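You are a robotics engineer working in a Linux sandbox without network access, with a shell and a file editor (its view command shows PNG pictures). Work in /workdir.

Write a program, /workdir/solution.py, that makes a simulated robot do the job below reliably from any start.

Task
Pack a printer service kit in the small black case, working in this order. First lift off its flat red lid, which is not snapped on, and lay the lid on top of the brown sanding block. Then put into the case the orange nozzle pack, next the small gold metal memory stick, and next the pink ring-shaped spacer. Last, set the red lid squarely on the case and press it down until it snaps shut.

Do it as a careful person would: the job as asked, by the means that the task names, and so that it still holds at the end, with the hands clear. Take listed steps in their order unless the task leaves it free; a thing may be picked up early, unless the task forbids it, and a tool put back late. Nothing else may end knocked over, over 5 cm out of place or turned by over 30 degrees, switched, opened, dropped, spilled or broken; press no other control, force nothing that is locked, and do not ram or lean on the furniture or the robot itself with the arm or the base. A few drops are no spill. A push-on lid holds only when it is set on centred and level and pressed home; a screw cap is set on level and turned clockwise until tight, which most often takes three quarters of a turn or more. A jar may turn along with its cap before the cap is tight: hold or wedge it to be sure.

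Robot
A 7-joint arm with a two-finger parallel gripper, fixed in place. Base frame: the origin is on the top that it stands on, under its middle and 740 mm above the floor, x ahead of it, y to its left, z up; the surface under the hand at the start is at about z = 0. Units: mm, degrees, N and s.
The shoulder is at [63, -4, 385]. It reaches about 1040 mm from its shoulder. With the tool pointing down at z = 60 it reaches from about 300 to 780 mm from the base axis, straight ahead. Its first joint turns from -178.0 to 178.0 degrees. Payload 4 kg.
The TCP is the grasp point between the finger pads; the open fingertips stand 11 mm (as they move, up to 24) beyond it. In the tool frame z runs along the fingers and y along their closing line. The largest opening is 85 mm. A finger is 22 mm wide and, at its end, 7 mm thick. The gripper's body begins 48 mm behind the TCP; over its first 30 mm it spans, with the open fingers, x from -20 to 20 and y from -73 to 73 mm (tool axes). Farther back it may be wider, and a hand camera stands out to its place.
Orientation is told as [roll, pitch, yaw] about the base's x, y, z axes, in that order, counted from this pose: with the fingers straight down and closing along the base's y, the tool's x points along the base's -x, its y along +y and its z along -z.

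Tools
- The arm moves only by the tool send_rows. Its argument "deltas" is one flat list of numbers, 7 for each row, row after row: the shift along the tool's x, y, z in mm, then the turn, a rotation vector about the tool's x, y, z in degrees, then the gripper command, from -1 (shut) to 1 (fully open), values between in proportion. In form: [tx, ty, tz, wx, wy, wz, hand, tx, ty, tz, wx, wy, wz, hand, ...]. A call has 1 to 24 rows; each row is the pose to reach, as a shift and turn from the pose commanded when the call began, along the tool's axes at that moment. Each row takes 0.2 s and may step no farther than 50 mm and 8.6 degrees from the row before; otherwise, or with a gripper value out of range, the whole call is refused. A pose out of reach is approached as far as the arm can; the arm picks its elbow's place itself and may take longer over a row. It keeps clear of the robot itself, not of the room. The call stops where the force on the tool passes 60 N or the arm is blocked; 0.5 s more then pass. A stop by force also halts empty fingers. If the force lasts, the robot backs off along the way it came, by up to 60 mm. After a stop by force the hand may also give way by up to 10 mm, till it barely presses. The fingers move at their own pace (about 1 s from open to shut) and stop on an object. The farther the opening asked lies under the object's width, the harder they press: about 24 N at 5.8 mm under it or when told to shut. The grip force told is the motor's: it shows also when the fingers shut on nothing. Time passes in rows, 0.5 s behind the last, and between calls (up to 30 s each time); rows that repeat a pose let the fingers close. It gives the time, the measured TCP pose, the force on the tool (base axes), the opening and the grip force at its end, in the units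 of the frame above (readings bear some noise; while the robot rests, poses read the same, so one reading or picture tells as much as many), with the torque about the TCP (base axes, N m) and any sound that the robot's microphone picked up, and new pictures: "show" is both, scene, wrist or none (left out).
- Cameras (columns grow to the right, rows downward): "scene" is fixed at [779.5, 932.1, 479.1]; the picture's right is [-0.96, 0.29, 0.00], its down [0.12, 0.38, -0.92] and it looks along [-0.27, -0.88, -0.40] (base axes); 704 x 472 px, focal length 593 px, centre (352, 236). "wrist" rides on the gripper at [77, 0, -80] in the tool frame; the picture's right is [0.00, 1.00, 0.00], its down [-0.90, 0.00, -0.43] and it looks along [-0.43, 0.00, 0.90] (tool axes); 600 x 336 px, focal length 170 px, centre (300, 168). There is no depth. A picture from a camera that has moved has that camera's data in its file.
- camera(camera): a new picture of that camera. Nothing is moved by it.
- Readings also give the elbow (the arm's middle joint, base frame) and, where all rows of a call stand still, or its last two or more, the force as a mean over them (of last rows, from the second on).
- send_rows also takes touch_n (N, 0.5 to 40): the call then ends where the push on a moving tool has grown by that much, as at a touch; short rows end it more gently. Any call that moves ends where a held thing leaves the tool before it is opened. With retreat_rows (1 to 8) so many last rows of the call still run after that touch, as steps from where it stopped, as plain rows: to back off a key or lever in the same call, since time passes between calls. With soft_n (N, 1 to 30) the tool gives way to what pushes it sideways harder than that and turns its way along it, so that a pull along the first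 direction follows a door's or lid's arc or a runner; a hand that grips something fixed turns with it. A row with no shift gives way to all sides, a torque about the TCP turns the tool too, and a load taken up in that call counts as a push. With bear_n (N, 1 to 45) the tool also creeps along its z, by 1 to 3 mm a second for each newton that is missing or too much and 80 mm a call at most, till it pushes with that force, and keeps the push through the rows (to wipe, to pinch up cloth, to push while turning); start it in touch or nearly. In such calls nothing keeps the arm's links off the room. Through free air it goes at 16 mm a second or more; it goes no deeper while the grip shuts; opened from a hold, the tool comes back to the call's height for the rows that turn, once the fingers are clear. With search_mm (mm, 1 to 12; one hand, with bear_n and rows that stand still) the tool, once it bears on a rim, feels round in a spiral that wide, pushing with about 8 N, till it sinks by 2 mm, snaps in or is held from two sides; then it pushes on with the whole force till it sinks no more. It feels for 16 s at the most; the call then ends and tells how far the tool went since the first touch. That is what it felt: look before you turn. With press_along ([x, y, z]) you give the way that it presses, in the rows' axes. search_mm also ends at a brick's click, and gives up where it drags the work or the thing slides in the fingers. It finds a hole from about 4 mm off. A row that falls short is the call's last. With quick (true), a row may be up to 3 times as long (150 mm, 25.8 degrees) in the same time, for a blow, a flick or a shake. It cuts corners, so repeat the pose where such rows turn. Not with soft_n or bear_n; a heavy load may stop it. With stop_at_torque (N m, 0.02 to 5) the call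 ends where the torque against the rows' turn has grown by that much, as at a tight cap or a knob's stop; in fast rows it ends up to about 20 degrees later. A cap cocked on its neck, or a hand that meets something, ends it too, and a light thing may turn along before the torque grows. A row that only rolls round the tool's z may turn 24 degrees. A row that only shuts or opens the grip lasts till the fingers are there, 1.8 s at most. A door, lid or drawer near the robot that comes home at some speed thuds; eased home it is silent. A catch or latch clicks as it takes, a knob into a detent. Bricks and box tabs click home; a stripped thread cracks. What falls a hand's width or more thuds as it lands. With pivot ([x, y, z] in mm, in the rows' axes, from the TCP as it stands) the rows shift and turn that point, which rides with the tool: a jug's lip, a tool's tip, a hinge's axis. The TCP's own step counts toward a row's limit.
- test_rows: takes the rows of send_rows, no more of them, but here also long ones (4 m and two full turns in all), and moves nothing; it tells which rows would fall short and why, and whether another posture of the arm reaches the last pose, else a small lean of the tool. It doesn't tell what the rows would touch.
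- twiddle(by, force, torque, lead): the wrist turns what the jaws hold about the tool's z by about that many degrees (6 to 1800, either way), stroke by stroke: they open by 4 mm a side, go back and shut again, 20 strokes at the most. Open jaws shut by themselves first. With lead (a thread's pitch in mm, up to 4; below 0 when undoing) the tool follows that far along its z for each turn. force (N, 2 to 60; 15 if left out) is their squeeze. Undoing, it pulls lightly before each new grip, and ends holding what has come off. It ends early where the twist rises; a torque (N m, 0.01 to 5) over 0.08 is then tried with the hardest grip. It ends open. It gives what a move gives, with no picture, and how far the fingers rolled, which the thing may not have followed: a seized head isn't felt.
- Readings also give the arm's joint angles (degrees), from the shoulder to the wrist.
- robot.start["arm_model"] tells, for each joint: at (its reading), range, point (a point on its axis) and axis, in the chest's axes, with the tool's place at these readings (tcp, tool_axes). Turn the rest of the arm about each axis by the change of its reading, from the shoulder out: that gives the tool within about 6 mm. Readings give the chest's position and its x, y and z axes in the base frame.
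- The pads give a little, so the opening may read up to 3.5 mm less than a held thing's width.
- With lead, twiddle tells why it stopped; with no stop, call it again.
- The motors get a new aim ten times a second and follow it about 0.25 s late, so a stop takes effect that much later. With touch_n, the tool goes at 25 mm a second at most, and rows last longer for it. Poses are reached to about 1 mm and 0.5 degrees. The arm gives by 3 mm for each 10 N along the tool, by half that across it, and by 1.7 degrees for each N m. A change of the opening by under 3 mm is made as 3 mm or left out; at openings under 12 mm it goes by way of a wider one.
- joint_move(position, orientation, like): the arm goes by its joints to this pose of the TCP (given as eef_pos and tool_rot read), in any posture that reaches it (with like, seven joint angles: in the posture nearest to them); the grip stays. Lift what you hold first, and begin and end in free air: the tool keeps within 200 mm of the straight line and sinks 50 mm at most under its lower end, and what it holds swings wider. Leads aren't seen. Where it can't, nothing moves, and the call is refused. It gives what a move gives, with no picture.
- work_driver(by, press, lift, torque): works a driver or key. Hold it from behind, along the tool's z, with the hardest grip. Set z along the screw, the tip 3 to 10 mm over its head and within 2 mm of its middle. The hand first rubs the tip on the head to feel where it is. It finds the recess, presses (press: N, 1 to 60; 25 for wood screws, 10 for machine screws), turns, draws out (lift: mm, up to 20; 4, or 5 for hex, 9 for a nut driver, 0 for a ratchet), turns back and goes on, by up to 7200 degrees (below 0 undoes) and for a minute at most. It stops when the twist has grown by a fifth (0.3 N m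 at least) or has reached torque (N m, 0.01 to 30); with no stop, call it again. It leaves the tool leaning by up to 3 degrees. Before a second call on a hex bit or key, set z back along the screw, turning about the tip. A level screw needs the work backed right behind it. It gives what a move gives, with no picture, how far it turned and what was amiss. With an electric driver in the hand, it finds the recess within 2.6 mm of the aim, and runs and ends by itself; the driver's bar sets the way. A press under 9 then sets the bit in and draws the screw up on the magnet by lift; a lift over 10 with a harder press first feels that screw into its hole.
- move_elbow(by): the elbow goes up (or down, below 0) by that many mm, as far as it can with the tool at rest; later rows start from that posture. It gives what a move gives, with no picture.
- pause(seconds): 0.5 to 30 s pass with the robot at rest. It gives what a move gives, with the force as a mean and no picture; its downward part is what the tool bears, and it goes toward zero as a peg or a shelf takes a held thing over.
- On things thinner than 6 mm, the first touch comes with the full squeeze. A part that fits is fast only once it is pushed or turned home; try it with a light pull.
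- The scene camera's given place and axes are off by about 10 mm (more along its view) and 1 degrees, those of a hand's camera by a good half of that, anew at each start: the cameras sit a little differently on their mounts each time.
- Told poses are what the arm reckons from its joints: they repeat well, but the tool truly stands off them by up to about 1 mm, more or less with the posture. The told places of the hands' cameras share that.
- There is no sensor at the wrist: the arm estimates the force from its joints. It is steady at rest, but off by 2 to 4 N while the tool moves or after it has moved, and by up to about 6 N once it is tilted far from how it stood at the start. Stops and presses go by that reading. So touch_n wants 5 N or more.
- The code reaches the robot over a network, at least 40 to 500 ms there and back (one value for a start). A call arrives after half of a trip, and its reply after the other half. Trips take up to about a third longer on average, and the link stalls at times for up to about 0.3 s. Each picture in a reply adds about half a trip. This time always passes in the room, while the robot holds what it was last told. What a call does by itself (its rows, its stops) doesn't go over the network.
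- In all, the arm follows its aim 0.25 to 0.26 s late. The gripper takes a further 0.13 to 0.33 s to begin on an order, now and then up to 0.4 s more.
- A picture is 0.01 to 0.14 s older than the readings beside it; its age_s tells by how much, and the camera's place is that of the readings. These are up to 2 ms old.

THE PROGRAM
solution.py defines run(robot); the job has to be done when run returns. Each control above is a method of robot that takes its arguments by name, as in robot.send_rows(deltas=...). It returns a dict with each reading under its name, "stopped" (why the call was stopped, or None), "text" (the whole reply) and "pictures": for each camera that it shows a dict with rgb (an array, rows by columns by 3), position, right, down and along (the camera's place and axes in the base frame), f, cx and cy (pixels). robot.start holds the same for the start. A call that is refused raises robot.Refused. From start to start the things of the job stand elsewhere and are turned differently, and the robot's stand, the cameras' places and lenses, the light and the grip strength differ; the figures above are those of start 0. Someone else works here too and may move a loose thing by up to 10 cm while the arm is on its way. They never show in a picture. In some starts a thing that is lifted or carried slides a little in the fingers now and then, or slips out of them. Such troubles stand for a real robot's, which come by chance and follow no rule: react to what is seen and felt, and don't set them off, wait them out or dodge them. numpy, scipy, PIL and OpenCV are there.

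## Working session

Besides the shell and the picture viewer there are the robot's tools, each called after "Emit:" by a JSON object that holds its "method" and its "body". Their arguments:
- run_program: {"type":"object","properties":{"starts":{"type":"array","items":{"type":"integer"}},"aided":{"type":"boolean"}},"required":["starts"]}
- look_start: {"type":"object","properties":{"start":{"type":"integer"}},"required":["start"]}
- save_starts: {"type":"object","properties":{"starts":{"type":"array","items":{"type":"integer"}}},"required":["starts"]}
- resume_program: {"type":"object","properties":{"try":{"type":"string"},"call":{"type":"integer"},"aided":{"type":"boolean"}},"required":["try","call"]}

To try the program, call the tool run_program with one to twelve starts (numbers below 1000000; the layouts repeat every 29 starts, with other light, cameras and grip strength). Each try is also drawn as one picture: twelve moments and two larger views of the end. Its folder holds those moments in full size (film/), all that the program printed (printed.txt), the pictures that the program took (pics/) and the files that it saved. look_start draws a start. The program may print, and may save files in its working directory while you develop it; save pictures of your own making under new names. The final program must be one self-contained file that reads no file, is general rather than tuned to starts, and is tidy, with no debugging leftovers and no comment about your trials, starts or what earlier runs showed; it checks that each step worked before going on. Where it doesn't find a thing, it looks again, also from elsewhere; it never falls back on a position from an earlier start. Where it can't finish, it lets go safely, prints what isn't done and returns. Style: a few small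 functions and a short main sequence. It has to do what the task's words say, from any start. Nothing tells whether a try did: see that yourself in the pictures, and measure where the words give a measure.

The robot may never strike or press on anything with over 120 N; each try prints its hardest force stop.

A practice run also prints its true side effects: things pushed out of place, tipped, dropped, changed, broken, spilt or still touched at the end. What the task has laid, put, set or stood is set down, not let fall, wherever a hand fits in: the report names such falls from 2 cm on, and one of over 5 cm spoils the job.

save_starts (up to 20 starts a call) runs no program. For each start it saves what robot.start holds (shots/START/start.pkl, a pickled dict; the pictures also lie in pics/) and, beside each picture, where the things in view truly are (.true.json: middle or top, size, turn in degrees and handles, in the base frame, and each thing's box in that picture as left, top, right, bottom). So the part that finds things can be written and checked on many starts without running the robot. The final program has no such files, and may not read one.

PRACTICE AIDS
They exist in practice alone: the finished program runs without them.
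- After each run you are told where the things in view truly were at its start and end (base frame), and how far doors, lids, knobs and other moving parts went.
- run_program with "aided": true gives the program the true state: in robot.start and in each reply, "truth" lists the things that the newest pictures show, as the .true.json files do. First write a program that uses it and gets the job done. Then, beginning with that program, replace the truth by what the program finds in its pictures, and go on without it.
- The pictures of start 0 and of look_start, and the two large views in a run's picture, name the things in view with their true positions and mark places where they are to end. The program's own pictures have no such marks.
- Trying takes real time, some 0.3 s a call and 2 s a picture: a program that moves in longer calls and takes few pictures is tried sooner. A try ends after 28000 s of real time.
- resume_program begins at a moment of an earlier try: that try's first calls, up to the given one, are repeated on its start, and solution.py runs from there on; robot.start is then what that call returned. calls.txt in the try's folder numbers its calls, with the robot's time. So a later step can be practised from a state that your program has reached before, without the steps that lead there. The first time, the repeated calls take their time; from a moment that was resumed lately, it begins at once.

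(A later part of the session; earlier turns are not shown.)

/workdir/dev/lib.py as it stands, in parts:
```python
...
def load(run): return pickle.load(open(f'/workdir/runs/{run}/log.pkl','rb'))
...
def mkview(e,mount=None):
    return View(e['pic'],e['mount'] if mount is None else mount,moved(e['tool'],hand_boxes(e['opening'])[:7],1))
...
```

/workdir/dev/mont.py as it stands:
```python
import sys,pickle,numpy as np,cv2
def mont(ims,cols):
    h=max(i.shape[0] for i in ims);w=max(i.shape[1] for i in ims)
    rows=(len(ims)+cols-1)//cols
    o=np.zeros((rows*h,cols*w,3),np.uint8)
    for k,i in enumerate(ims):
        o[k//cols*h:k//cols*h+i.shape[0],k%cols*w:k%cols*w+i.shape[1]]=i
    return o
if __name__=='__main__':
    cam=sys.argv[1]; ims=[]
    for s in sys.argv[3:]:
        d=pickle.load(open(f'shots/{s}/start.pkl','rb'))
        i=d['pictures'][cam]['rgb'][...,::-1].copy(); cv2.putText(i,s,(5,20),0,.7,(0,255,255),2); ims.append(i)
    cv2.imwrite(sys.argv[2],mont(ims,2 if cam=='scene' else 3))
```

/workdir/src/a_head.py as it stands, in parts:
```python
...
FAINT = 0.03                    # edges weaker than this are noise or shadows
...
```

```bash
cd /workdir; grep -n "" runs/023_start63/events.txt | sed -n '100,215p' | cut -c1-200
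```

```text
100:130 grip pack (40, 60, 0.7, array([770., 328.,  27.]), 34)
101:131 #69 send_rows [769.7, 328.2, 106.6] [26, 63, 0, 69, 11, 14, -15] w60.0/0.1 F[0.1, -0.4, 1.3] None None
102:132 #70 send_rows [769.7, 328.2, 106.5] [26, 63, 0, 68, 11, 15, -15] w60.0/0.1 F[0.3, -0.9, 0.7] None None
103:137 #71 send_rows [771.1, 328.0, 27.9] [26, 72, 2, 66, 11, 8, -16] w60.0/0.0 F[1.0, 0.6, 0.3] None None
104:139 #72 send_rows [771.2, 328.0, 28.3] [26, 72, 2, 66, 11, 8, -16] w39.6/20.3 F[1.0, 0.6, 0.4] None None
105:141 #73 send_rows [771.7, 328.5, 122.7] [26, 62, 0, 68, 11, 16, -14] w39.6/19.9 F[0.9, 0.6, -1.0] None None
106:143 #74 joint_move [591.3, 343.3, 147.9] [32, 52, -1, 75, 0, 43, -24] w39.6/20.6 F[1.1, 0.1, -0.7] None None
107:145 #75 joint_move [489.2, 346.4, 159.7] [36, 49, 0, 79, -6, 54, -28] w39.6/20.2 F[0.4, 0.2, -1.0] None None
108:146 #76 joint_move [386.3, 345.9, 167.3] [39, 47, 0, 84, -13, 63, -32] w39.6/20.5 F[0.2, 0.3, -1.1] None None
109:pic 31 wrist
110:146 load pack [25.1  0.  41. ] [398.0, 346.0, 121.0]
111:146 fit case 0.87 [381.0, 245.0, 30.0] moved 1
112:148 #78 joint_move [386.4, 244.6, 169.1] [30, 42, 0, 96, -11, 58, -23] w39.6/20.5 F[0.7, 1.5, -1.3] None None
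113:pic 32 wrist
114:148 load pack [25.7  0.3 40.8] [398.0, 244.0, 122.0]
115:148 fit case 0.58 [381.0, 247.0, 30.0] moved 2
116:149 #80 send_rows [388.4, 246.7, 169.3] [29, 43, 0, 94, -12, 61, -24] w39.6/20.2 F[-1.3, -0.2, -0.9] None None
117:155 #81 send_rows [386.7, 247.4, 87.2] [29, 52, 0, 96, -13, 50, -22] w39.6/20.3 F[-1.2, 0.2, 0.9] stopped in row 23: the force on the tool changed by as much as was asked; the commanded pose now l
118:156 #82 send_rows [387.0, 246.1, 87.1] [28, 52, -1, 96, -13, 50, -22] w45.6/0.0 F[-1.8, 0.2, 0.8] None None
119:158 #83 send_rows [387.0, 247.0, 142.5] [29, 46, 0, 96, -13, 56, -23] w45.6/0.0 F[-1.4, 0.1, -1.2] None None
120:pic 33 wrist
121:158 fit case 0.85 [382.0, 245.0, 30.0] moved 2
122:158 fit pack 0.99 [386.0, 247.0, 13.0] moved 13
123:158 grip stick None
124:162 #85 joint_move [408.8, 250.8, 249.6] [39, 16, 2, 129, 11, 10, -16] w45.6/0.0 F[0.8, 0.1, -0.6] None None
125:pic 34 wrist
126:162 grip stick (np.int64(50), np.int64(70), 2.0, array([421., 306.,  22.]), 0)
127:164 #87 send_rows [409.2, 251.0, 249.7] [39, 16, 2, 129, 11, 10, -16] w70.8/0.0 F[0.9, -0.2, -0.5] None None
128:167 #88 joint_move [420.6, 305.8, 100.6] [40, 46, 0, 101, 1, 32, 27] w70.3/0.1 F[0.1, 0.4, 1.0] None None
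129:pic 35 wrist
130:167 fit stick 0.66 [421.0, 307.0, 3.0] moved 1
131:167 grip stick (np.int64(50), np.int64(70), 2.0, array([421., 307.,  22.]), 0)
132:169 #90 send_rows [420.3, 306.1, 100.9] [40, 46, -1, 101, 1, 32, 27] w70.3/0.0 F[-0.1, 0.2, 0.6] None None
133:170 #91 send_rows [421.1, 306.6, 102.1] [40, 46, -1, 101, 1, 33, 28] w70.8/0.1 F[-1.0, -0.7, -0.4] None None
134:174 #92 send_rows [420.4, 307.1, 21.1] [40, 56, -1, 101, 2, 23, 28] w70.3/0.0 F[0.3, -0.6, 0.5] None None
135:177 #93 send_rows [420.2, 307.3, 21.5] [40, 56, -1, 101, 2, 23, 28] w49.6/20.8 F[0.4, -0.6, 0.8] None None
136:179 #94 send_rows [420.4, 307.0, 116.3] [39, 45, -2, 100, 2, 35, 27] w49.6/20.8 F[0.2, 0.6, -1.6] None None
137:182 #95 joint_move [267.2, 646.5, 105.7] [72, 68, 1, 46, -1, 66, -4] w49.6/20.8 F[1.4, -0.7, -0.3] None None
138:183 #96 send_rows [267.4, 647.0, 106.6] [72, 68, 1, 44, -1, 67, -4] w49.6/20.7 F[0.6, 0.2, 0.1] None None
139:189 #97 send_rows [267.6, 647.7, 14.4] [72, 76, 0, 44, -1, 59, -4] w49.6/20.8 F[-0.2, 0.4, 1.2] None None
140:190 #98 send_rows [267.6, 647.7, 14.2] [72, 76, 0, 44, -1, 59, -4] w55.9/0.1 F[-0.2, 0.4, 1.3] None thud, thud, thud
141:190 heard thud, thud, thud
142:192 #99 send_rows [267.8, 647.6, 33.9] [72, 74, 0, 45, -1, 60, -4] w55.9/0.1 F[-0.6, 0.3, -1.5] None None
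143:193 #100 send_rows [267.8, 647.2, 105.3] [72, 68, 0, 45, 0, 66, -4] w55.9/0.0 F[0.4, -0.1, -0.8] None None
144:193 LAID stick True [268. 647. 105.] [72. 68.  0. 45. -0. 66. -4.]
145:193 RETRY the stick had to be moved first
146:194 #101 send_rows [267.8, 647.2, 105.3] [72, 68, 0, 45, 0, 66, -4] w64.0/0.1 F[0.1, 0.1, -0.6] None None
147:pic 36 wrist
148:199 #103 joint_move [426.5, 468.1, 195.4] [54, 42, 0, 87, 7, 38, -11] w64.0/0.0 F[0.1, 1.4, 0.2] None None
149:201 #104 joint_move [412.8, 244.3, 250.1] [36, 16, 0, 129, 12, 10, -16] w64.0/0.2 F[0.7, 0.7, -0.6] None None
150:pic 37 wrist
151:206 #106 joint_move [388.8, 252.6, 240.6] [34, 29, -2, 102, -2, 54, 0] w64.0/0.1 F[1.3, -1.0, -0.3] None None
152:pic 38 wrist
153:206 fit stick 0.89 [366.0, 245.0, 12.0] moved 6
154:209 #108 joint_move [378.2, 246.4, 130.8] [34, 40, -2, 109, -3, 36, 0] w64.0/0.0 F[-0.1, 0.2, 0.8] None None
155:pic 39 wrist
156:209 fit stick 0.72 [372.0, 247.0, 12.0] moved 6
157:209 confirm stick [366. 251.  12.] True pic 39
158:209 grip spacer (np.int64(22), np.int64(42), 0.0, array([481., 517.,  31.]), 0)
159:211 #110 send_rows [378.0, 246.8, 131.7] [35, 40, -2, 109, -2, 36, 0] w42.0/0.1 F[-0.3, -0.1, -0.8] None None
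160:215 #111 joint_move [480.9, 517.7, 107.3] [50, 66, -2, 50, 2, 64, 8] w42.0/0.0 F[-0.6, -0.5, 0.0] None None
161:pic 40 wrist
162:215 fit spacer 0.93 [481.0, 518.0, 10.0] moved 0
163:215 grip spacer (np.int64(22), np.int64(42), 0.0, array([481., 518.,  31.]), 0)
164:217 #113 send_rows [481.0, 517.6, 107.5] [50, 66, -2, 50, 2, 64, 8] w42.0/0.0 F[-0.5, -0.3, 0.0] None None
165:218 #114 send_rows [481.0, 517.6, 107.5] [50, 66, -2, 50, 2, 64, 8] w42.0/0.1 F[-0.3, -0.5, -0.1] None None
166:222 #115 send_rows [481.3, 518.2, 31.2] [51, 73, 0, 50, -1, 58, 9] w42.0/0.0 F[-0.3, -0.1, 1.8] None None
167:224 #116 send_rows [481.2, 518.0, 30.8] [51, 73, 0, 50, -1, 58, 9] w21.6/20.1 F[-0.4, -0.1, 1.8] None None
168:226 #117 send_rows [481.7, 518.2, 127.3] [51, 65, 0, 49, 0, 66, 9] w21.6/20.6 F[-0.5, -1.0, -1.0] None None
169:229 #118 joint_move [462.5, 244.8, 117.0] [31, 44, -1, 101, 1, 35, 57] w21.6/20.5 F[1.2, 0.7, 0.2] None None
170:pic 41 wrist
171:229 load spacer [ 0.8  0.1 20.4] [463.0, 245.0, 97.0]
172:229 fit case 0.73 [381.0, 246.0, 30.0] moved 1
173:231 #120 joint_move [361.0, 245.4, 115.8] [37, 38, -1, 119, -3, 22, 54] w21.6/20.5 F[1.3, -1.2, 0.6] None None
174:pic 42 wrist
175:231 load spacer [ 1.5  0.2 19.3] [361.0, 248.0, 97.0]
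176:231 fit case 0.96 [381.0, 245.0, 30.0] moved 1
177:233 #122 send_rows [361.9, 242.6, 114.0] [36, 39, -1, 119, -3, 21, 54] w21.6/20.7 F[0.2, -0.3, -0.5] None None
178:237 #123 send_rows [360.9, 242.7, 53.2] [37, 48, -1, 119, -2, 13, 54] w21.6/21.0 F[0.2, 0.4, 1.0] stopped in row 18: the force on the tool changed by as much as was asked; the commanded pose now l
179:238 #124 send_rows [360.7, 242.8, 53.2] [38, 48, -1, 119, -2, 13, 54] w27.6/0.0 F[0.3, -0.3, 0.1] None None
180:240 #125 send_rows [361.0, 242.7, 109.2] [38, 39, -1, 119, -1, 21, 53] w27.6/0.1 F[0.2, 0.0, -2.2] None None
181:pic 43 wrist
182:240 fit case 0.95 [381.0, 246.0, 30.0] moved 0
183:240 fit spacer 0.88 [361.0, 242.0, 32.0] moved 4
184:240 grip lid (np.int64(62), np.int64(82), 0.0, array([458., 136.,  50.]), 0)
185:242 #127 send_rows [360.8, 242.4, 108.6] [38, 39, -1, 119, -1, 21, 53] w82.8/0.1 F[0.0, 0.0, -2.0] None None
186:244 #128 joint_move [458.4, 134.8, 99.7] [18, 43, 0, 112, 0, 26, 61] w82.8/0.1 F[-0.1, 1.7, 1.1] None None
187:pic 44 wrist
188:244 fit lid 0.99 [458.0, 136.0, 36.0] moved 0
189:244 grip lid (np.int64(62), np.int64(82), 0.0, array([458., 136.,  50.]), 0)
190:246 #130 send_rows [458.3, 135.2, 100.0] [18, 43, 0, 112, 0, 26, 61] w82.8/0.0 F[0.0, 1.7, 1.1] None None
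191:247 #131 send_rows [457.5, 136.3, 98.8] [18, 43, 0, 112, 0, 25, 60] w82.8/0.0 F[0.3, 0.8, 1.7] None None
192:250 #132 send_rows [458.5, 135.8, 49.1] [19, 50, 0, 112, 1, 18, 60] w82.8/0.1 F[1.1, 0.6, 0.5] None None
193:252 #133 send_rows [458.5, 135.8, 49.5] [19, 50, 0, 112, 1, 18, 60] w61.9/20.9 F[1.0, 0.6, 0.6] None None
194:254 #134 send_rows [458.4, 136.2, 115.1] [18, 41, -1, 112, 1, 27, 60] w61.9/20.7 F[1.2, 0.4, -0.5] None None
195:259 #135 joint_move [380.2, 145.3, 103.8] [25, 38, 1, 125, -1, 17, -23] w61.9/20.8 F[1.0, 0.2, -0.4] None None
196:pic 45 wrist
197:259 load lid [ 1.2  0.1 12.9] [381.0, 145.0, 91.0]
198:259 fit case 0.77 [382.0, 246.0, 30.0] moved 1
199:261 #137 joint_move [380.3, 245.6, 103.4] [38, 41, 0, 115, 1, 24, -39] w61.9/20.5 F[-0.9, -0.7, -0.5] None None
200:pic 46 wrist
201:261 load lid [ 0.9  0.2 13.4] [381.0, 245.0, 90.0]
202:261 fit case 0 [377.0, 255.0, 30.0] moved 11
203:261 not spotted case pic 46
204:262 #139 send_rows [381.4, 245.8, 104.9] [37, 41, 0, 116, 1, 23, -39] w61.9/20.4 F[-0.9, -0.2, -0.6] None None
205:265 #140 send_rows [381.7, 246.6, 81.3] [38, 44, 0, 116, 1, 20, -39] w61.9/20.5 F[-0.8, 0.3, 2.9] stopped in row 8: the force on the tool changed by as much as was asked; the commanded pose now li
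206:266 #141 send_rows [380.7, 246.0, 81.2] [38, 44, 0, 116, 1, 20, -39] w68.0/0.1 F[0.0, 0.9, 1.4] None None
207:268 #142 send_rows [381.2, 246.0, 136.1] [38, 37, 0, 115, 1, 28, -39] w68.0/0.2 F[-0.6, -0.5, -0.9] None None
208:pic 47 wrist
209:268 fit lid 0.74 [381.0, 246.0, 66.0] moved 1
210:271 #144 send_rows [381.3, 246.2, 136.4] [38, 37, 0, 115, 1, 28, -39] w0.0/15.8 F[-0.5, -0.4, -0.9] None None
211:272 #145 joint_move [380.6, 245.7, 115.8] [37, 40, 0, 115, 1, 25, -38] w0.0/15.7 F[0.7, 0.2, 0.8] None None
212:274 #146 send_rows [381.2, 246.2, 97.0] [37, 42, 0, 115, 0, 23, -39] w0.0/10.8 F[-0.9, -0.4, 2.5] stopped in row 7: the force on the tool changed by as much as was asked; the commanded pose now li
213:276 #147 send_rows [381.5, 246.5, 96.8] [37, 42, 0, 115, 0, 22, -39] w0.0/10.6 F[-3.7, -2.6, 19.8] None None
214:278 #148 send_rows [381.2, 246.0, 181.0] [37, 31, 0, 113, 0, 36, -38] w0.0/15.3 F[0.1, -0.8, -1.5] None None
215:280 #149 send_rows [381.5, 246.1, 181.1] [37, 31, 0, 112, 0, 36, -38] w84.8/0.1 F[0.4, -0.8, -1.5] None None
```

View /workdir/runs/023_start63/film.png

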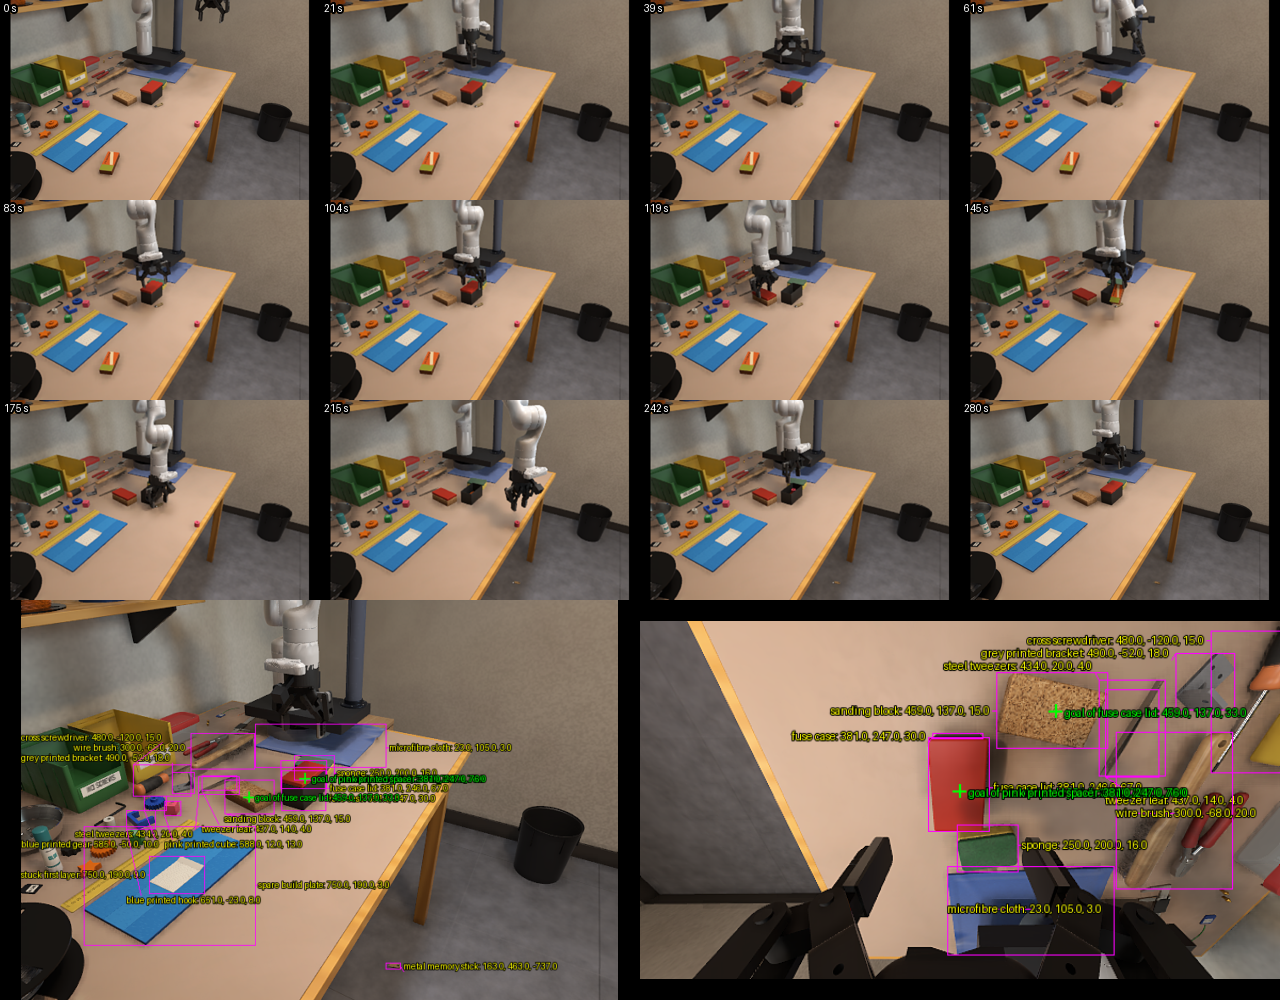

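```bash
cd /workdir/dev; cat lib.py v.py; python3 v.py 023_start63 stick 34 35 38 39
```

```text
import sys,time,pickle,json,glob,types,os
sys.path.insert(0,'/workdir/dev')
from mont import mont
exec(''.join(open(f'/workdir/src/{f}.py').read() for f in('a_head','b_see','c_bench','d_plan','e_job')))
cv2.setNumThreads(1)
NAMES={'fuse case lid':'lid','fuse case':'case','sanding block':'block','nozzle pack':'pack','metal memory stick':'stick','pink printed spacer':'spacer'}
def load(run): return pickle.load(open(f'/workdir/runs/{run}/log.pkl','rb'))
def tpose(t): return shift(*t['centre'])@turn(z=t.get('yaw',0))
def mkview(e,mount=None):
    return View(e['pic'],e['mount'] if mount is None else mount,moved(e['tool'],hand_boxes(e['opening'])[:7],1))
def mkbench(e):
    arm=types.SimpleNamespace(tool=e['tool'],opening=e['opening'],load=e['load']); b=Bench(arm); b.poses=dict(e['poses']); b.mount=e['mount']; b.view=mkview(e); return b
def overlay(pic,v,name,pose,scr=(),S=300,text='',pad=10,marks=True):
    px=v.project(apply(pose,np.vstack(PARTS[name]))); c=(px.min(0)+px.max(0))/2; r=max(np.ptp(px,axis=0))/2+pad; k=S/2/r
    A=np.array([[k,0,S/2-c[0]*k],[0,k,S/2-c[1]*k]])
    im=cv2.warpAffine(pic['rgb'][...,::-1].copy(),A,(S,S),flags=cv2.INTER_CUBIC)
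    if marks:
        p,n,d,w=v.match(name,pose,2,scr); q=v.project(apply(pose,p))
        for a,m,dd in zip(q,n,d):
            b=a+m*(dd-a@m)
            cv2.circle(im,tuple(((a-c)*k+S/2).astype(int)),1,(0,255,0),-1); cv2.circle(im,tuple(((b-c)*k+S/2).astype(int)),1,(255,0,255),-1)
    cv2.putText(im,text,(3,14),0,.42,(0,255,255),1)
    return im
import sys; sys.path.insert(0,'/workdir/dev')
from lib import *
L=load(sys.argv[1]); name=sys.argv[2]; ims=[]
for k in map(int,sys.argv[3:]):
    e=L[k]; im=e['pic']['rgb'][...,::-1].copy(); v=mkview(e)
    t=e['truth'].get(name)
    if t:
        p=v.project(np.array([t['centre']],float))[0]; cv2.circle(im,tuple(p.astype(int)),18,(0,255,0),1)
    cv2.putText(im,str(k),(5,20),0,.7,(0,255,255),2); ims.append(im)
cv2.imwrite('/tmp/o.png',mont(ims,3))
```

View /tmp/o.png

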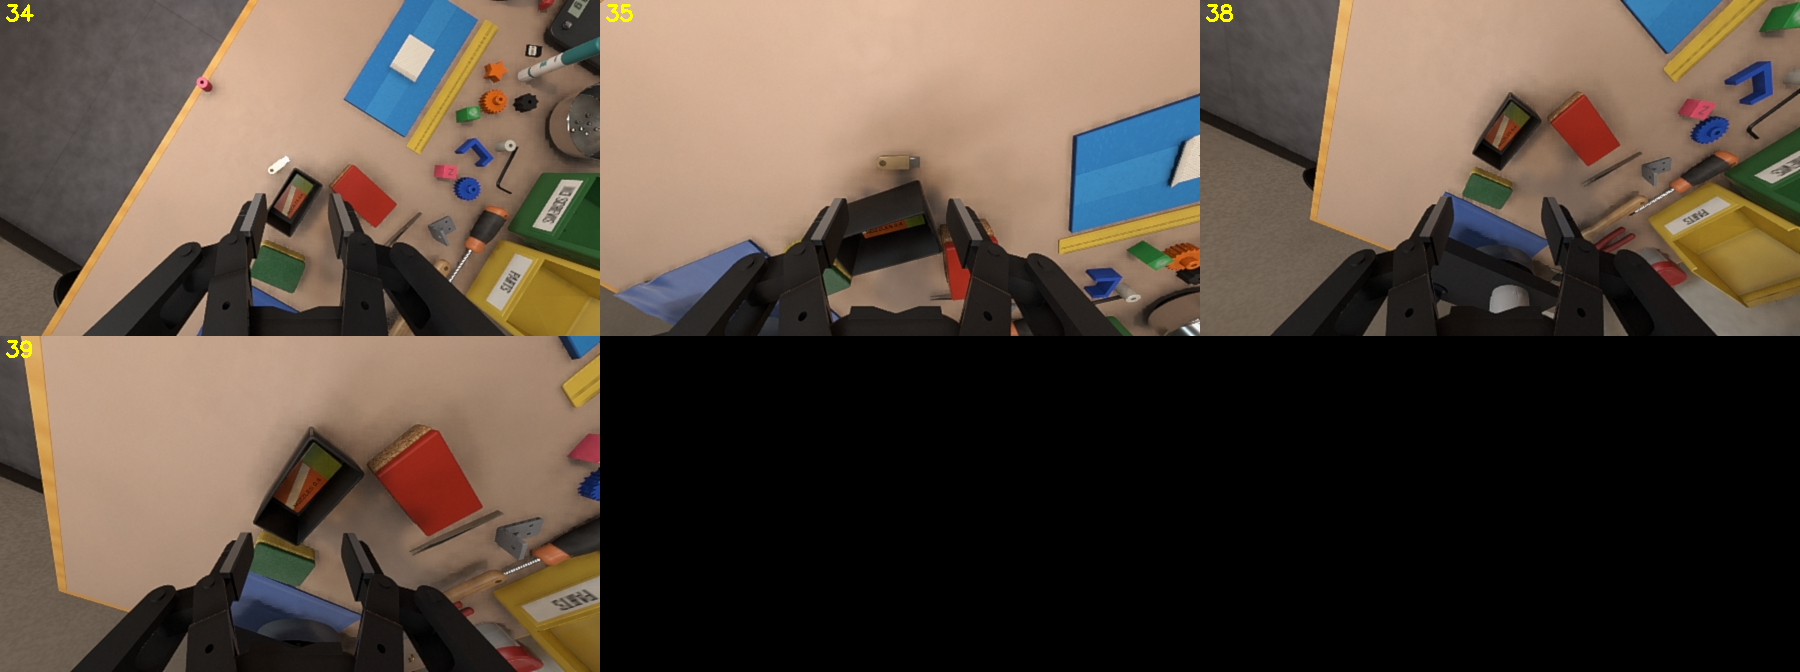

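```bash
cd /workdir/dev; cat > t1.py <<'E'
from lib import *
ims=[]
runs=sorted(glob.glob('/workdir/runs/023_*'))+sorted(glob.glob('/workdir/runs/020_*'))
for r in runs[:15]:
    L=load(os.path.basename(r))
    e=L[0]; v=mkview(e); im=e['pic']['rgb'][...,::-1].copy()
    m=v.masks['table']>0.5
    im[m]=(im[m]*0.6+np.array([0,100,0])).astype(np.uint8)
    cv2.putText(im,os.path.basename(r),(5,20),0,.6,(0,255,255),2); ims.append(im)
cv2.imwrite('/tmp/o.png',mont(ims,3))
E
python3 t1.py
```

```text
(no output)
```

View /tmp/o.png

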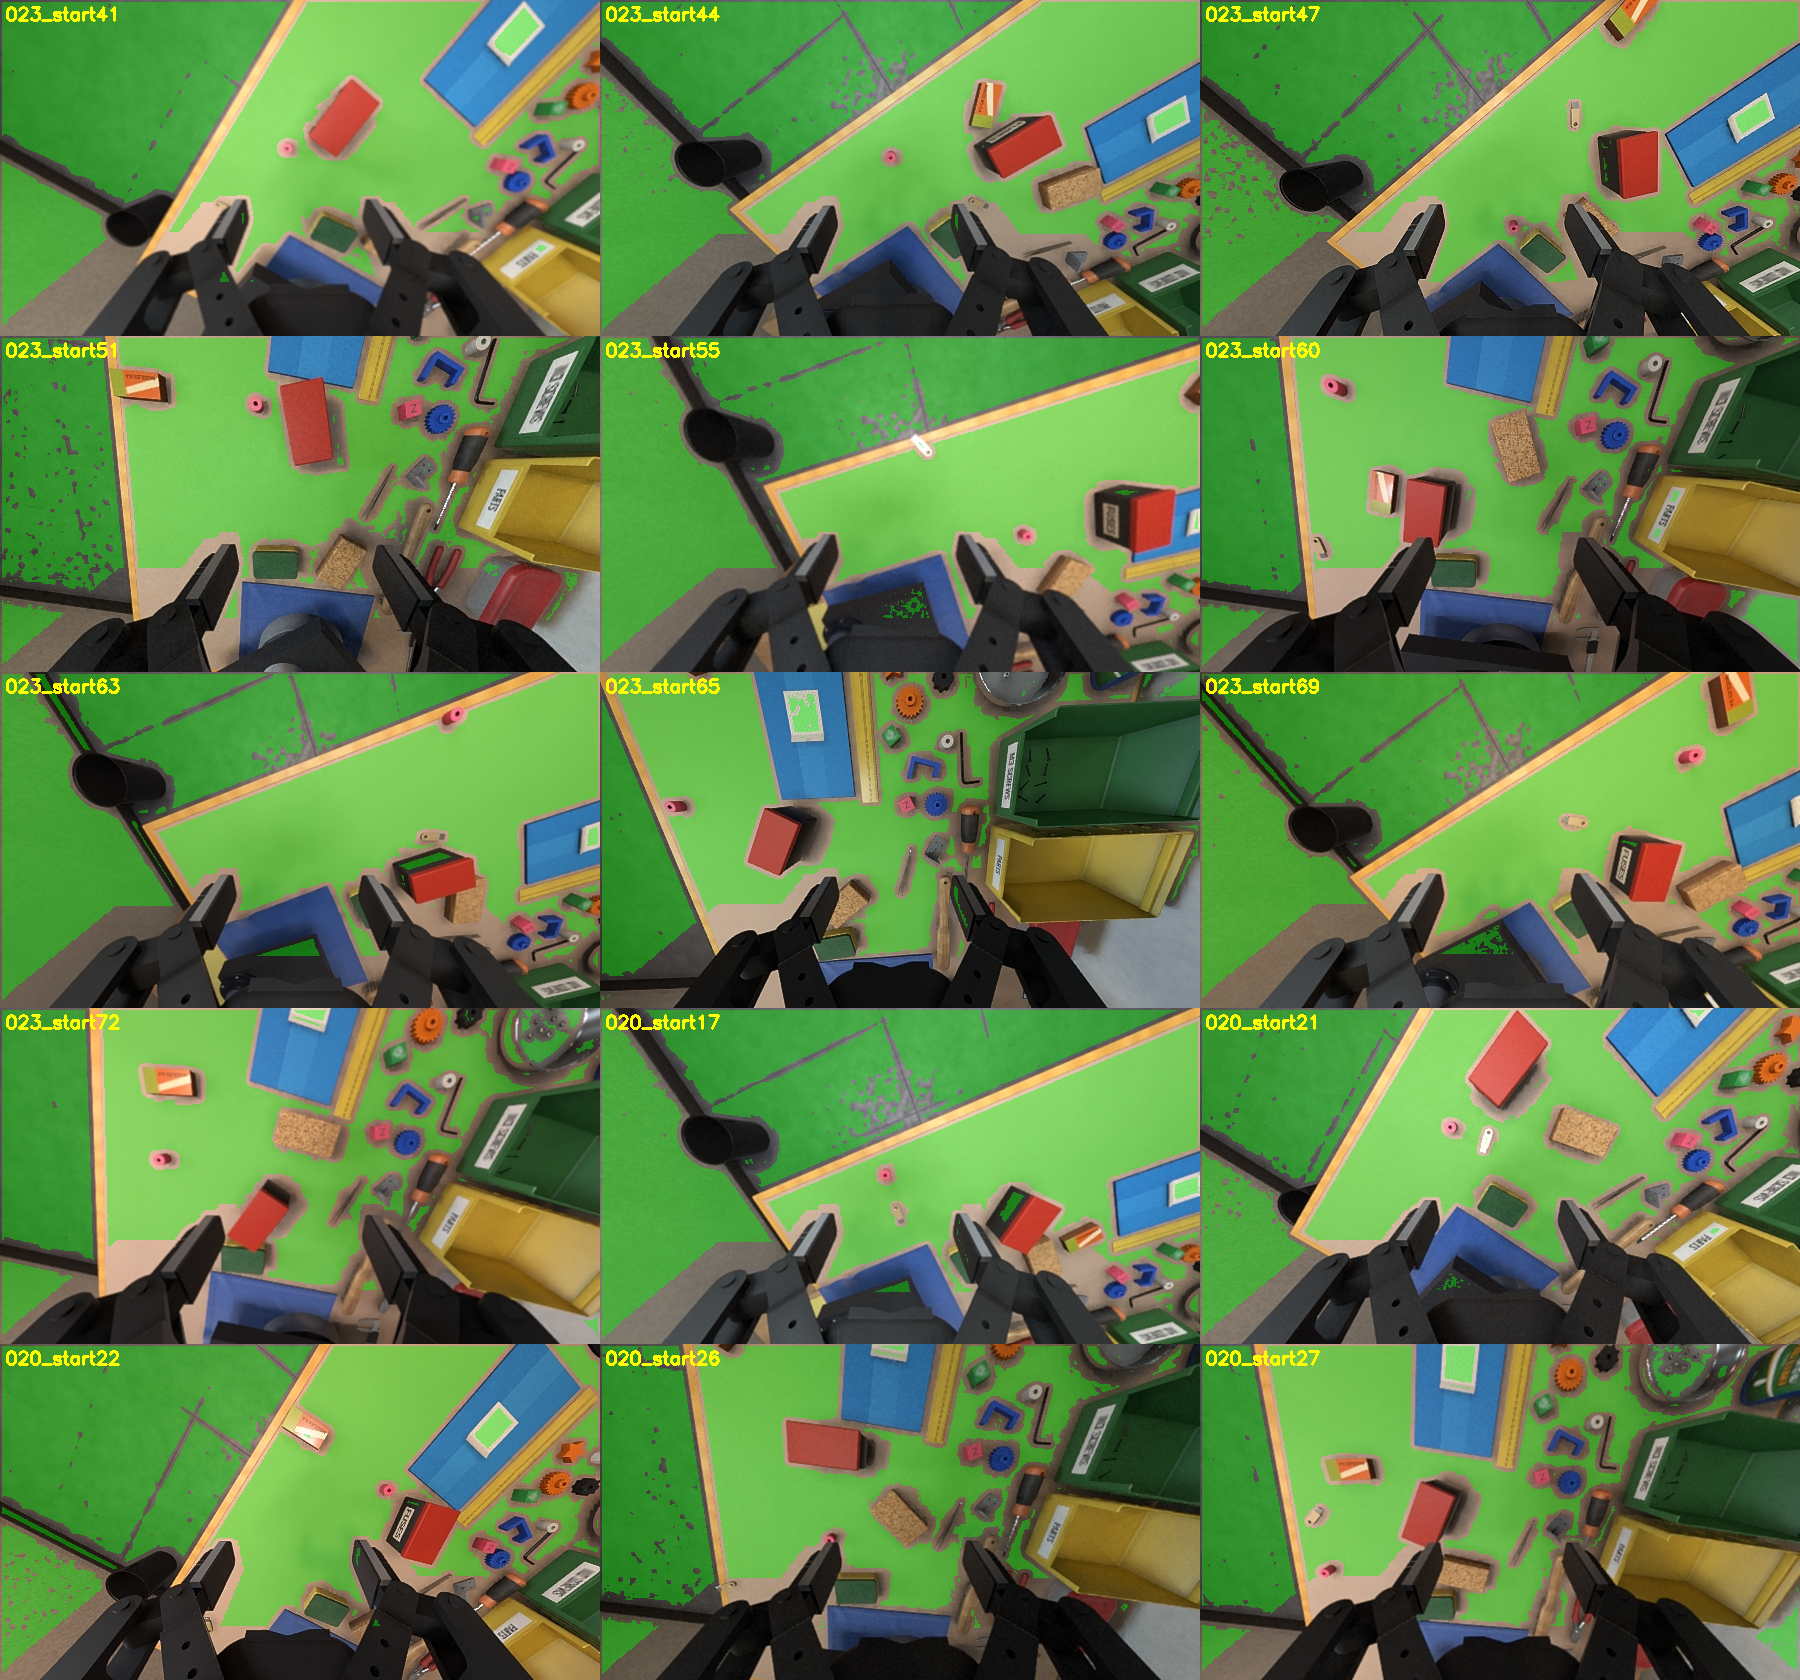

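```bash
cd /workdir/dev; cat > t1.py <<'E'
from lib import *
runs=sorted(glob.glob('/workdir/runs/023_*'))+sorted(glob.glob('/workdir/runs/020_*'))+sorted(glob.glob('/workdir/runs/019_*'))
for r in runs:
    if not os.path.exists(r+'/log.pkl'): continue
    L=load(os.path.basename(r))
    e=L[0]; v=mkview(e); rgb=e['pic']['rgb'].astype(np.float32)
    smooth = cv2.blur(norm(v.edges, axis=2), (5, 5)) < FAINT ** 2
    log = np.log(cv2.GaussianBlur(rgb, (0, 0), 0.8) + 8)
    tint = np.array([log[..., 0] - log[..., 1], log[..., 2] - log[..., 1], log.max(2)])
    tan = smooth & (abs(tint[0] - 0.22) < 0.17) & (abs(tint[1] + 0.18) < 0.18) & (tint[2] > 4.3)
    red, blue, light = tint - np.reshape(np.median(tint[:, tan], 1),(3,1,1))
    n,lab,st,_=cv2.connectedComponentsWithStats(v.masks['table'].astype(np.uint8))
    out=[]
    for k in 1+np.argsort(-st[1:,4])[:3]:
        m=lab==k
        out.append(f"{st[k,4]//1000}k L{np.percentile(light[m],[3,50,97]).round(2)} R{np.percentile(red[m],[3,97]).round(2)}")
    print(os.path.basename(r),' | '.join(out))
E
python3 t1.py
```

```text
023_start41 44k L[-0.13  0.12  0.24] R[-0.01  0.03] | 40k L[-0.85 -0.61 -0.37] R[-0.12 -0.09] | 9k L[-0.46 -0.35 -0.29] R[-0.06 -0.03]
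023_start44 45k L[-0.16  0.07  0.19] R[-0.01  0.02] | 35k L[-0.75 -0.47 -0.26] R[-0.14 -0.11] | 16k L[-0.46 -0.37 -0.32] R[-0.07 -0.05]
023_start47 44k L[-0.15  0.05  0.16] R[-0.01  0.02] | 39k L[-0.86 -0.61 -0.38] R[-0.13 -0.1 ] | 11k L[-0.51 -0.44 -0.37] R[-0.07 -0.04]
023_start51 46k L[-0.15  0.19  0.26] R[-0.01  0.05] | 24k L[-0.76 -0.56 -0.45] R[-0.1  -0.06] | 1k L[-0.45 -0.36 -0.29] R[-0.04 -0.01]
023_start55 45k L[-0.08  0.17  0.25] R[-0.01  0.02] | 33k L[-0.69 -0.44 -0.25] R[-0.13 -0.1 ] | 29k L[-0.43 -0.34 -0.28] R[-0.07 -0.04]
023_start60 49k L[-0.35  0.06  0.18] R[-0.01  0.05] | 21k L[-0.84 -0.66 -0.57] R[-0.12 -0.09] | 2k L[-0.27 -0.23 -0.19] R[-0.12 -0.11]
023_start63 51k L[0.19 0.43 0.51] R[0.02 0.05] | 28k L[-0.47 -0.18  0.01] R[-0.09 -0.07] | 26k L[-0.2  -0.13 -0.06] R[-0.03 -0.01]
023_start65 42k L[-0.34  0.03  0.17] R[-0.01  0.03] | 13k L[-1.   -0.71 -0.61] R[-0.1  -0.06] | 0k L[0.16 0.19 0.21] R[-0.12 -0.11]
023_start69 43k L[0.29 0.46 0.55] R[0.02 0.05] | 36k L[-0.46 -0.18  0.04] R[-0.07 -0.04] | 20k L[-0.1  -0.02  0.03] R[-0.02  0.01]
023_start72 49k L[-0.19  0.25  0.34] R[-0.01  0.05] | 20k L[-0.69 -0.5  -0.4 ] R[-0.1  -0.08] | 2k L[-0.35 -0.26 -0.2 ] R[-0.04 -0.03]
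020_start17 42k L[-0.07  0.1   0.2 ] R[-0.02  0.02] | 40k L[-0.74 -0.47 -0.29] R[-0.13 -0.1 ] | 24k L[-0.46 -0.39 -0.33] R[-0.07 -0.05]
020_start21 48k L[-0.25  0.08  0.18] R[-0.01  0.02] | 23k L[-0.84 -0.67 -0.49] R[-0.12 -0.08] | 9k L[-0.46 -0.41 -0.36] R[-0.06 -0.03]
020_start22 45k L[-0.42 -0.23 -0.02] R[-0.07 -0.04] | 36k L[0.18 0.38 0.5 ] R[0.01 0.05] | 7k L[-0.07  0.    0.07] R[-0.01  0.02]
020_start26 45k L[-0.31  0.14  0.26] R[-0.01  0.05] | 22k L[-0.81 -0.59 -0.48] R[-0.11 -0.07] | 1k L[-0.53 -0.44 -0.39] R[-0.05 -0.02]
020_start27 44k L[-0.32  0.14  0.26] R[-0.01  0.05] | 18k L[-0.76 -0.59 -0.5 ] R[-0.11 -0.08] | 1k L[-0.07  0.    0.03] R[-0.15 -0.14]
020_start28 47k L[-0.28  0.11  0.2 ] R[-0.01  0.04] | 28k L[-0.78 -0.59 -0.45] R[-0.11 -0.09] | 4k L[-0.43 -0.34 -0.27] R[-0.05 -0.04]
020_start4 47k L[-0.05  0.16  0.25] R[-0.01  0.03] | 16k L[-0.79 -0.61 -0.42] R[-0.12 -0.08] | 14k L[-0.42 -0.33 -0.28] R[-0.06 -0.03]
020_start9 36k L[-0.3   0.03  0.23] R[-0.02  0.04] | 5k L[-0.99 -0.81 -0.7 ] R[-0.1  -0.06] | 3k L[-0.1  -0.05 -0.01] R[-0.15 -0.13]
019_start12 44k L[-0.37  0.06  0.18] R[-0.02  0.03] | 7k L[-0.87 -0.68 -0.57] R[-0.12 -0.07] | 1k L[0.19 0.21 0.24] R[-0.12 -0.1 ]
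019_start17 42k L[-0.07  0.1   0.2 ] R[-0.02  0.02] | 40k L[-0.74 -0.47 -0.29] R[-0.13 -0.1 ] | 24k L[-0.46 -0.38 -0.33] R[-0.07 -0.05]
019_start18 41k L[-0.15  0.19  0.3 ] R[-0.01  0.05] | 33k L[-0.72 -0.55 -0.41] R[-0.09 -0.07] | 4k L[-0.39 -0.31 -0.24] R[-0.03 -0.01]
019_start21 48k L[-0.25  0.08  0.18] R[-0.01  0.02] | 23k L[-0.84 -0.67 -0.49] R[-0.12 -0.08] | 9k L[-0.46 -0.41 -0.36] R[-0.06 -0.03]
019_start22 45k L[-0.42 -0.22 -0.02] R[-0.07 -0.04] | 36k L[0.19 0.38 0.5 ] R[0.01 0.05] | 7k L[-0.07  0.    0.08] R[-0.01  0.02]
019_start23 41k L[-0.14  0.23  0.33] R[-0.01  0.04] | 28k L[-0.68 -0.47 -0.31] R[-0.13 -0.08] | 3k L[-0.35 -0.25 -0.16] R[-0.06 -0.03]
019_start4 47k L[-0.05  0.16  0.25] R[-0.01  0.03] | 16k L[-0.79 -0.61 -0.42] R[-0.12 -0.08] | 14k L[-0.42 -0.33 -0.28] R[-0.06 -0.03]
019_start9 36k L[-0.3   0.03  0.23] R[-0.02  0.04] | 5k L[-0.99 -0.81 -0.7 ] R[-0.1  -0.06] | 3k L[-0.1  -0.05 -0.01] R[-0.15 -0.13]
```

```bash
cd /workdir; awk '$1>=165 && $1<=262' runs/023_start55/events.txt | cut -c1-170; grep -n "" runs/023_start55/events.txt | grep -E "pic (3[0-9]|4[0-9])" | head -20
```

```text
168 #75 joint_move [702.6, 350.0, 138.3] [28, 55, 0, 87, 41, -1, -18] w39.1/38.7 F[1.7, -0.3, -2.0] None None
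170 #76 joint_move [689.6, 337.0, 137.9] [28, 54, -1, 88, 43, 4, -16] w39.1/37.8 F[0.5, 0.2, -0.5] None None
172 #77 joint_move [639.4, 283.3, 149.4] [31, 48, -1, 91, 34, 20, 4] w39.1/38.5 F[0.1, -0.3, -0.6] None None
174 #78 joint_move [555.1, 243.0, 163.7] [32, 43, 0, 95, 22, 35, 27] w39.1/37.7 F[1.5, -0.1, -0.7] None None
176 #79 joint_move [451.6, 217.8, 166.7] [34, 40, -1, 99, 13, 47, 48] w39.1/37.8 F[1.6, 1.0, -0.3] None None
176 load pack [20.2  0.5 42.4] [452.0, 230.0, 121.0]
176 fit case 0.92 [552.0, 217.0, 30.0] moved 0
179 #81 joint_move [551.3, 221.2, 166.9] [29, 48, -2, 80, 13, 58, 55] w39.1/37.5 F[-1.9, 0.7, -0.8] None None
179 load pack [19.9  0.5 43. ] [551.0, 233.0, 121.0]
179 fit case 0.68 [552.0, 217.0, 30.0] moved 0
181 #83 send_rows [550.9, 225.9, 169.3] [32, 50, 0, 76, 14, 62, 52] w39.1/38.0 F[0.0, 0.1, 0.0] None None
187 #84 send_rows [552.3, 225.1, 88.5] [32, 58, 0, 77, 16, 54, 50] w39.1/37.4 F[0.6, 0.9, 1.0] stopped in row 23: the force on the tool changed by as much as was asked; t
189 #85 send_rows [552.2, 225.0, 88.5] [32, 58, 0, 77, 16, 54, 50] w44.8/0.0 F[0.5, 0.9, 0.1] None None
191 #86 send_rows [552.1, 224.6, 143.3] [32, 52, 0, 77, 15, 59, 51] w45.2/0.0 F[0.0, 0.7, -1.1] None None
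191 fit case 0.94 [552.0, 218.0, 30.0] moved 1
191 fit pack 0.57 [546.0, 247.0, 69.0] moved 58
191 RETRY the pack isn't in its place
194 #88 send_rows [552.0, 224.6, 142.9] [32, 52, 0, 77, 15, 59, 51] w52.8/0.0 F[0.0, 0.7, -1.2] None None
194 grip pack (40, 60, 0.0, array([547., 204.,  87.]), 42)
196 #89 send_rows [552.0, 224.5, 142.9] [32, 52, 0, 77, 15, 59, 51] w60.0/0.1 F[0.0, 0.7, -1.1] None None
199 #90 joint_move [490.5, 221.3, 116.0] [16, 52, 0, 87, -22, 55, 5] w60.0/0.0 F[1.2, 0.4, -0.8] None None
203 #91 joint_move [547.1, 203.7, 136.8] [-1, 53, 0, 97, -59, 51, -40] w60.0/0.1 F[0.4, 0.6, -0.4] None None
203 fit pack 0.45 [552.0, 210.0, 44.0] moved 45
203 not spotted pack pic 33
207 #94 joint_move [490.8, 225.3, 195.7] [15, 39, 0, 97, -28, 49, -24] w60.0/0.0 F[0.7, 1.0, -0.5] None None
210 #95 joint_move [501.6, 236.8, 295.0] [31, 25, 1, 98, 4, 46, -8] w60.0/0.1 F[-0.6, 1.0, -0.3] None None
210 fit pack 0.84 [553.0, 207.0, 13.0] moved 69
214 #97 joint_move [530.3, 208.4, 130.3] [27, 43, 0, 103, 13, 26, -18] w60.0/0.0 F[0.7, 0.2, 2.0] None None
214 fit pack 0.91 [552.0, 207.0, 13.0] moved 1
214 confirm pack [546. 247.  69.] True pic 36
214 grip pack (40, 60, 1.3, array([550., 251.,  32.]), 26)
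216 #99 send_rows [530.4, 208.5, 130.7] [27, 43, 0, 103, 13, 26, -18] w60.0/0.1 F[0.7, 0.2, 2.0] None None
220 #100 joint_move [551.0, 251.0, 107.2] [38, 63, -1, 65, 23, 70, 42] w60.0/0.1 F[-0.1, -0.4, -0.7] None None
220 fit pack 0.87 [552.0, 207.0, 13.0] moved 1
220 grip pack (40, 60, 1.3, array([551., 250.,  32.]), 26)
222 #102 send_rows [550.8, 250.8, 107.1] [38, 63, -1, 65, 23, 70, 42] w60.0/0.0 F[-0.1, -0.4, -0.6] None None
223 #103 send_rows [550.9, 249.6, 107.1] [38, 62, -1, 65, 22, 70, 42] w60.0/0.0 F[1.2, 0.7, -0.3] None None
228 #104 send_rows [551.7, 250.8, 36.8] [38, 70, 0, 64, 23, 65, 40] w60.0/0.1 F[0.6, 0.9, -2.0] stopped in row 19: the force on the tool changed by as much as was asked; 
230 #105 send_rows [551.3, 250.3, 37.3] [38, 70, 0, 64, 23, 65, 40] w60.0/37.5 F[0.5, 0.8, -0.1] None None
230 RETRY the fingers missed the pack
232 #106 send_rows [551.1, 250.1, 36.5] [38, 70, 0, 64, 23, 65, 40] w68.8/0.1 F[0.7, 0.5, -1.8] None None
234 #107 send_rows [551.1, 249.9, 105.2] [38, 63, -1, 65, 23, 70, 42] w68.8/0.1 F[0.5, -0.4, -1.9] None None
234 grip stick (np.int64(16), np.int64(36), 0.0, array([194., 469.,  25.]), 0)
236 #108 send_rows [551.3, 250.0, 105.3] [38, 63, -1, 65, 23, 70, 42] w36.1/0.1 F[0.6, -0.5, -2.1] None None
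237 #109 send_rows [551.1, 249.6, 110.5] [38, 62, -1, 65, 23, 70, 42] w36.1/0.1 F[0.3, -0.4, -2.3] None None
240 #110 joint_move [385.6, 402.9, 110.4] [56, 53, -1, 82, 12, 54, 42] w36.1/0.1 F[1.2, 0.2, -0.5] None None
242 #111 joint_move [194.1, 469.8, 108.6] [74, 47, -1, 98, 1, 36, 43] w36.1/0.1 F[1.6, 0.5, -0.1] None None
242 fit stick 0.68 [194.0, 469.0, 3.0] moved 1
242 grip stick (np.int64(16), np.int64(36), 0.0, array([194., 469.,  25.]), 0)
244 #113 send_rows [194.2, 469.7, 108.4] [73, 47, -1, 98, 1, 36, 43] w36.1/0.0 F[1.5, 0.5, -0.1] None None
246 #114 send_rows [193.7, 468.9, 108.0] [74, 46, -1, 98, 2, 35, 44] w36.1/0.0 F[0.3, 0.5, 0.1] None None
251 #115 send_rows [193.5, 468.9, 25.5] [73, 56, -1, 98, 2, 26, 43] w36.1/0.1 F[0.1, 0.7, 0.5] None None
253 #116 send_rows [193.5, 468.9, 25.7] [73, 56, -1, 98, 2, 26, 43] w0.0/30.6 F[0.0, 0.8, 0.5] None None
253 RETRY the fingers missed the stick
254 #117 send_rows [193.5, 468.9, 25.7] [73, 56, -1, 98, 2, 26, 43] w8.0/0.0 F[0.0, 0.8, 0.4] None None
257 #118 send_rows [194.0, 468.4, 109.4] [72, 46, -2, 98, 3, 36, 43] w8.0/0.0 F[-0.1, -0.1, -0.9] None None
257 grip stick (np.int64(16), np.int64(36), 1.0, array([189., 478.,  25.]), 0)
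259 #119 send_rows [193.8, 468.4, 109.1] [72, 47, -2, 98, 3, 36, 43] w36.1/0.0 F[0.2, 0.0, -1.0] None None
260 #120 joint_move [188.8, 477.3, 108.0] [74, 47, -1, 96, 1, 37, 44] w36.1/0.0 F[0.9, -0.3, -1.1] None None
260 fit stick 0.34 [254.0, 418.0, 3.0] moved 79
260 not spotted stick pic 39
113:pic 30 wrist
117:pic 31 wrist
124:pic 32 wrist
133:pic 33 wrist
135:203 not spotted pack pic 33
136:pic 34 wrist
139:pic 35 wrist
142:pic 36 wrist
144:214 confirm pack [546. 247.  69.] True pic 36
148:pic 37 wrist
163:pic 38 wrist
176:pic 39 wrist
178:260 not spotted stick pic 39
179:pic 40 wrist
181:pic 41 wrist
184:pic 42 wrist
186:268 confirm stick [194. 469.   3.] True pic 42
190:pic 43 wrist
199:pic 44 wrist
203:pic 45 wrist
```

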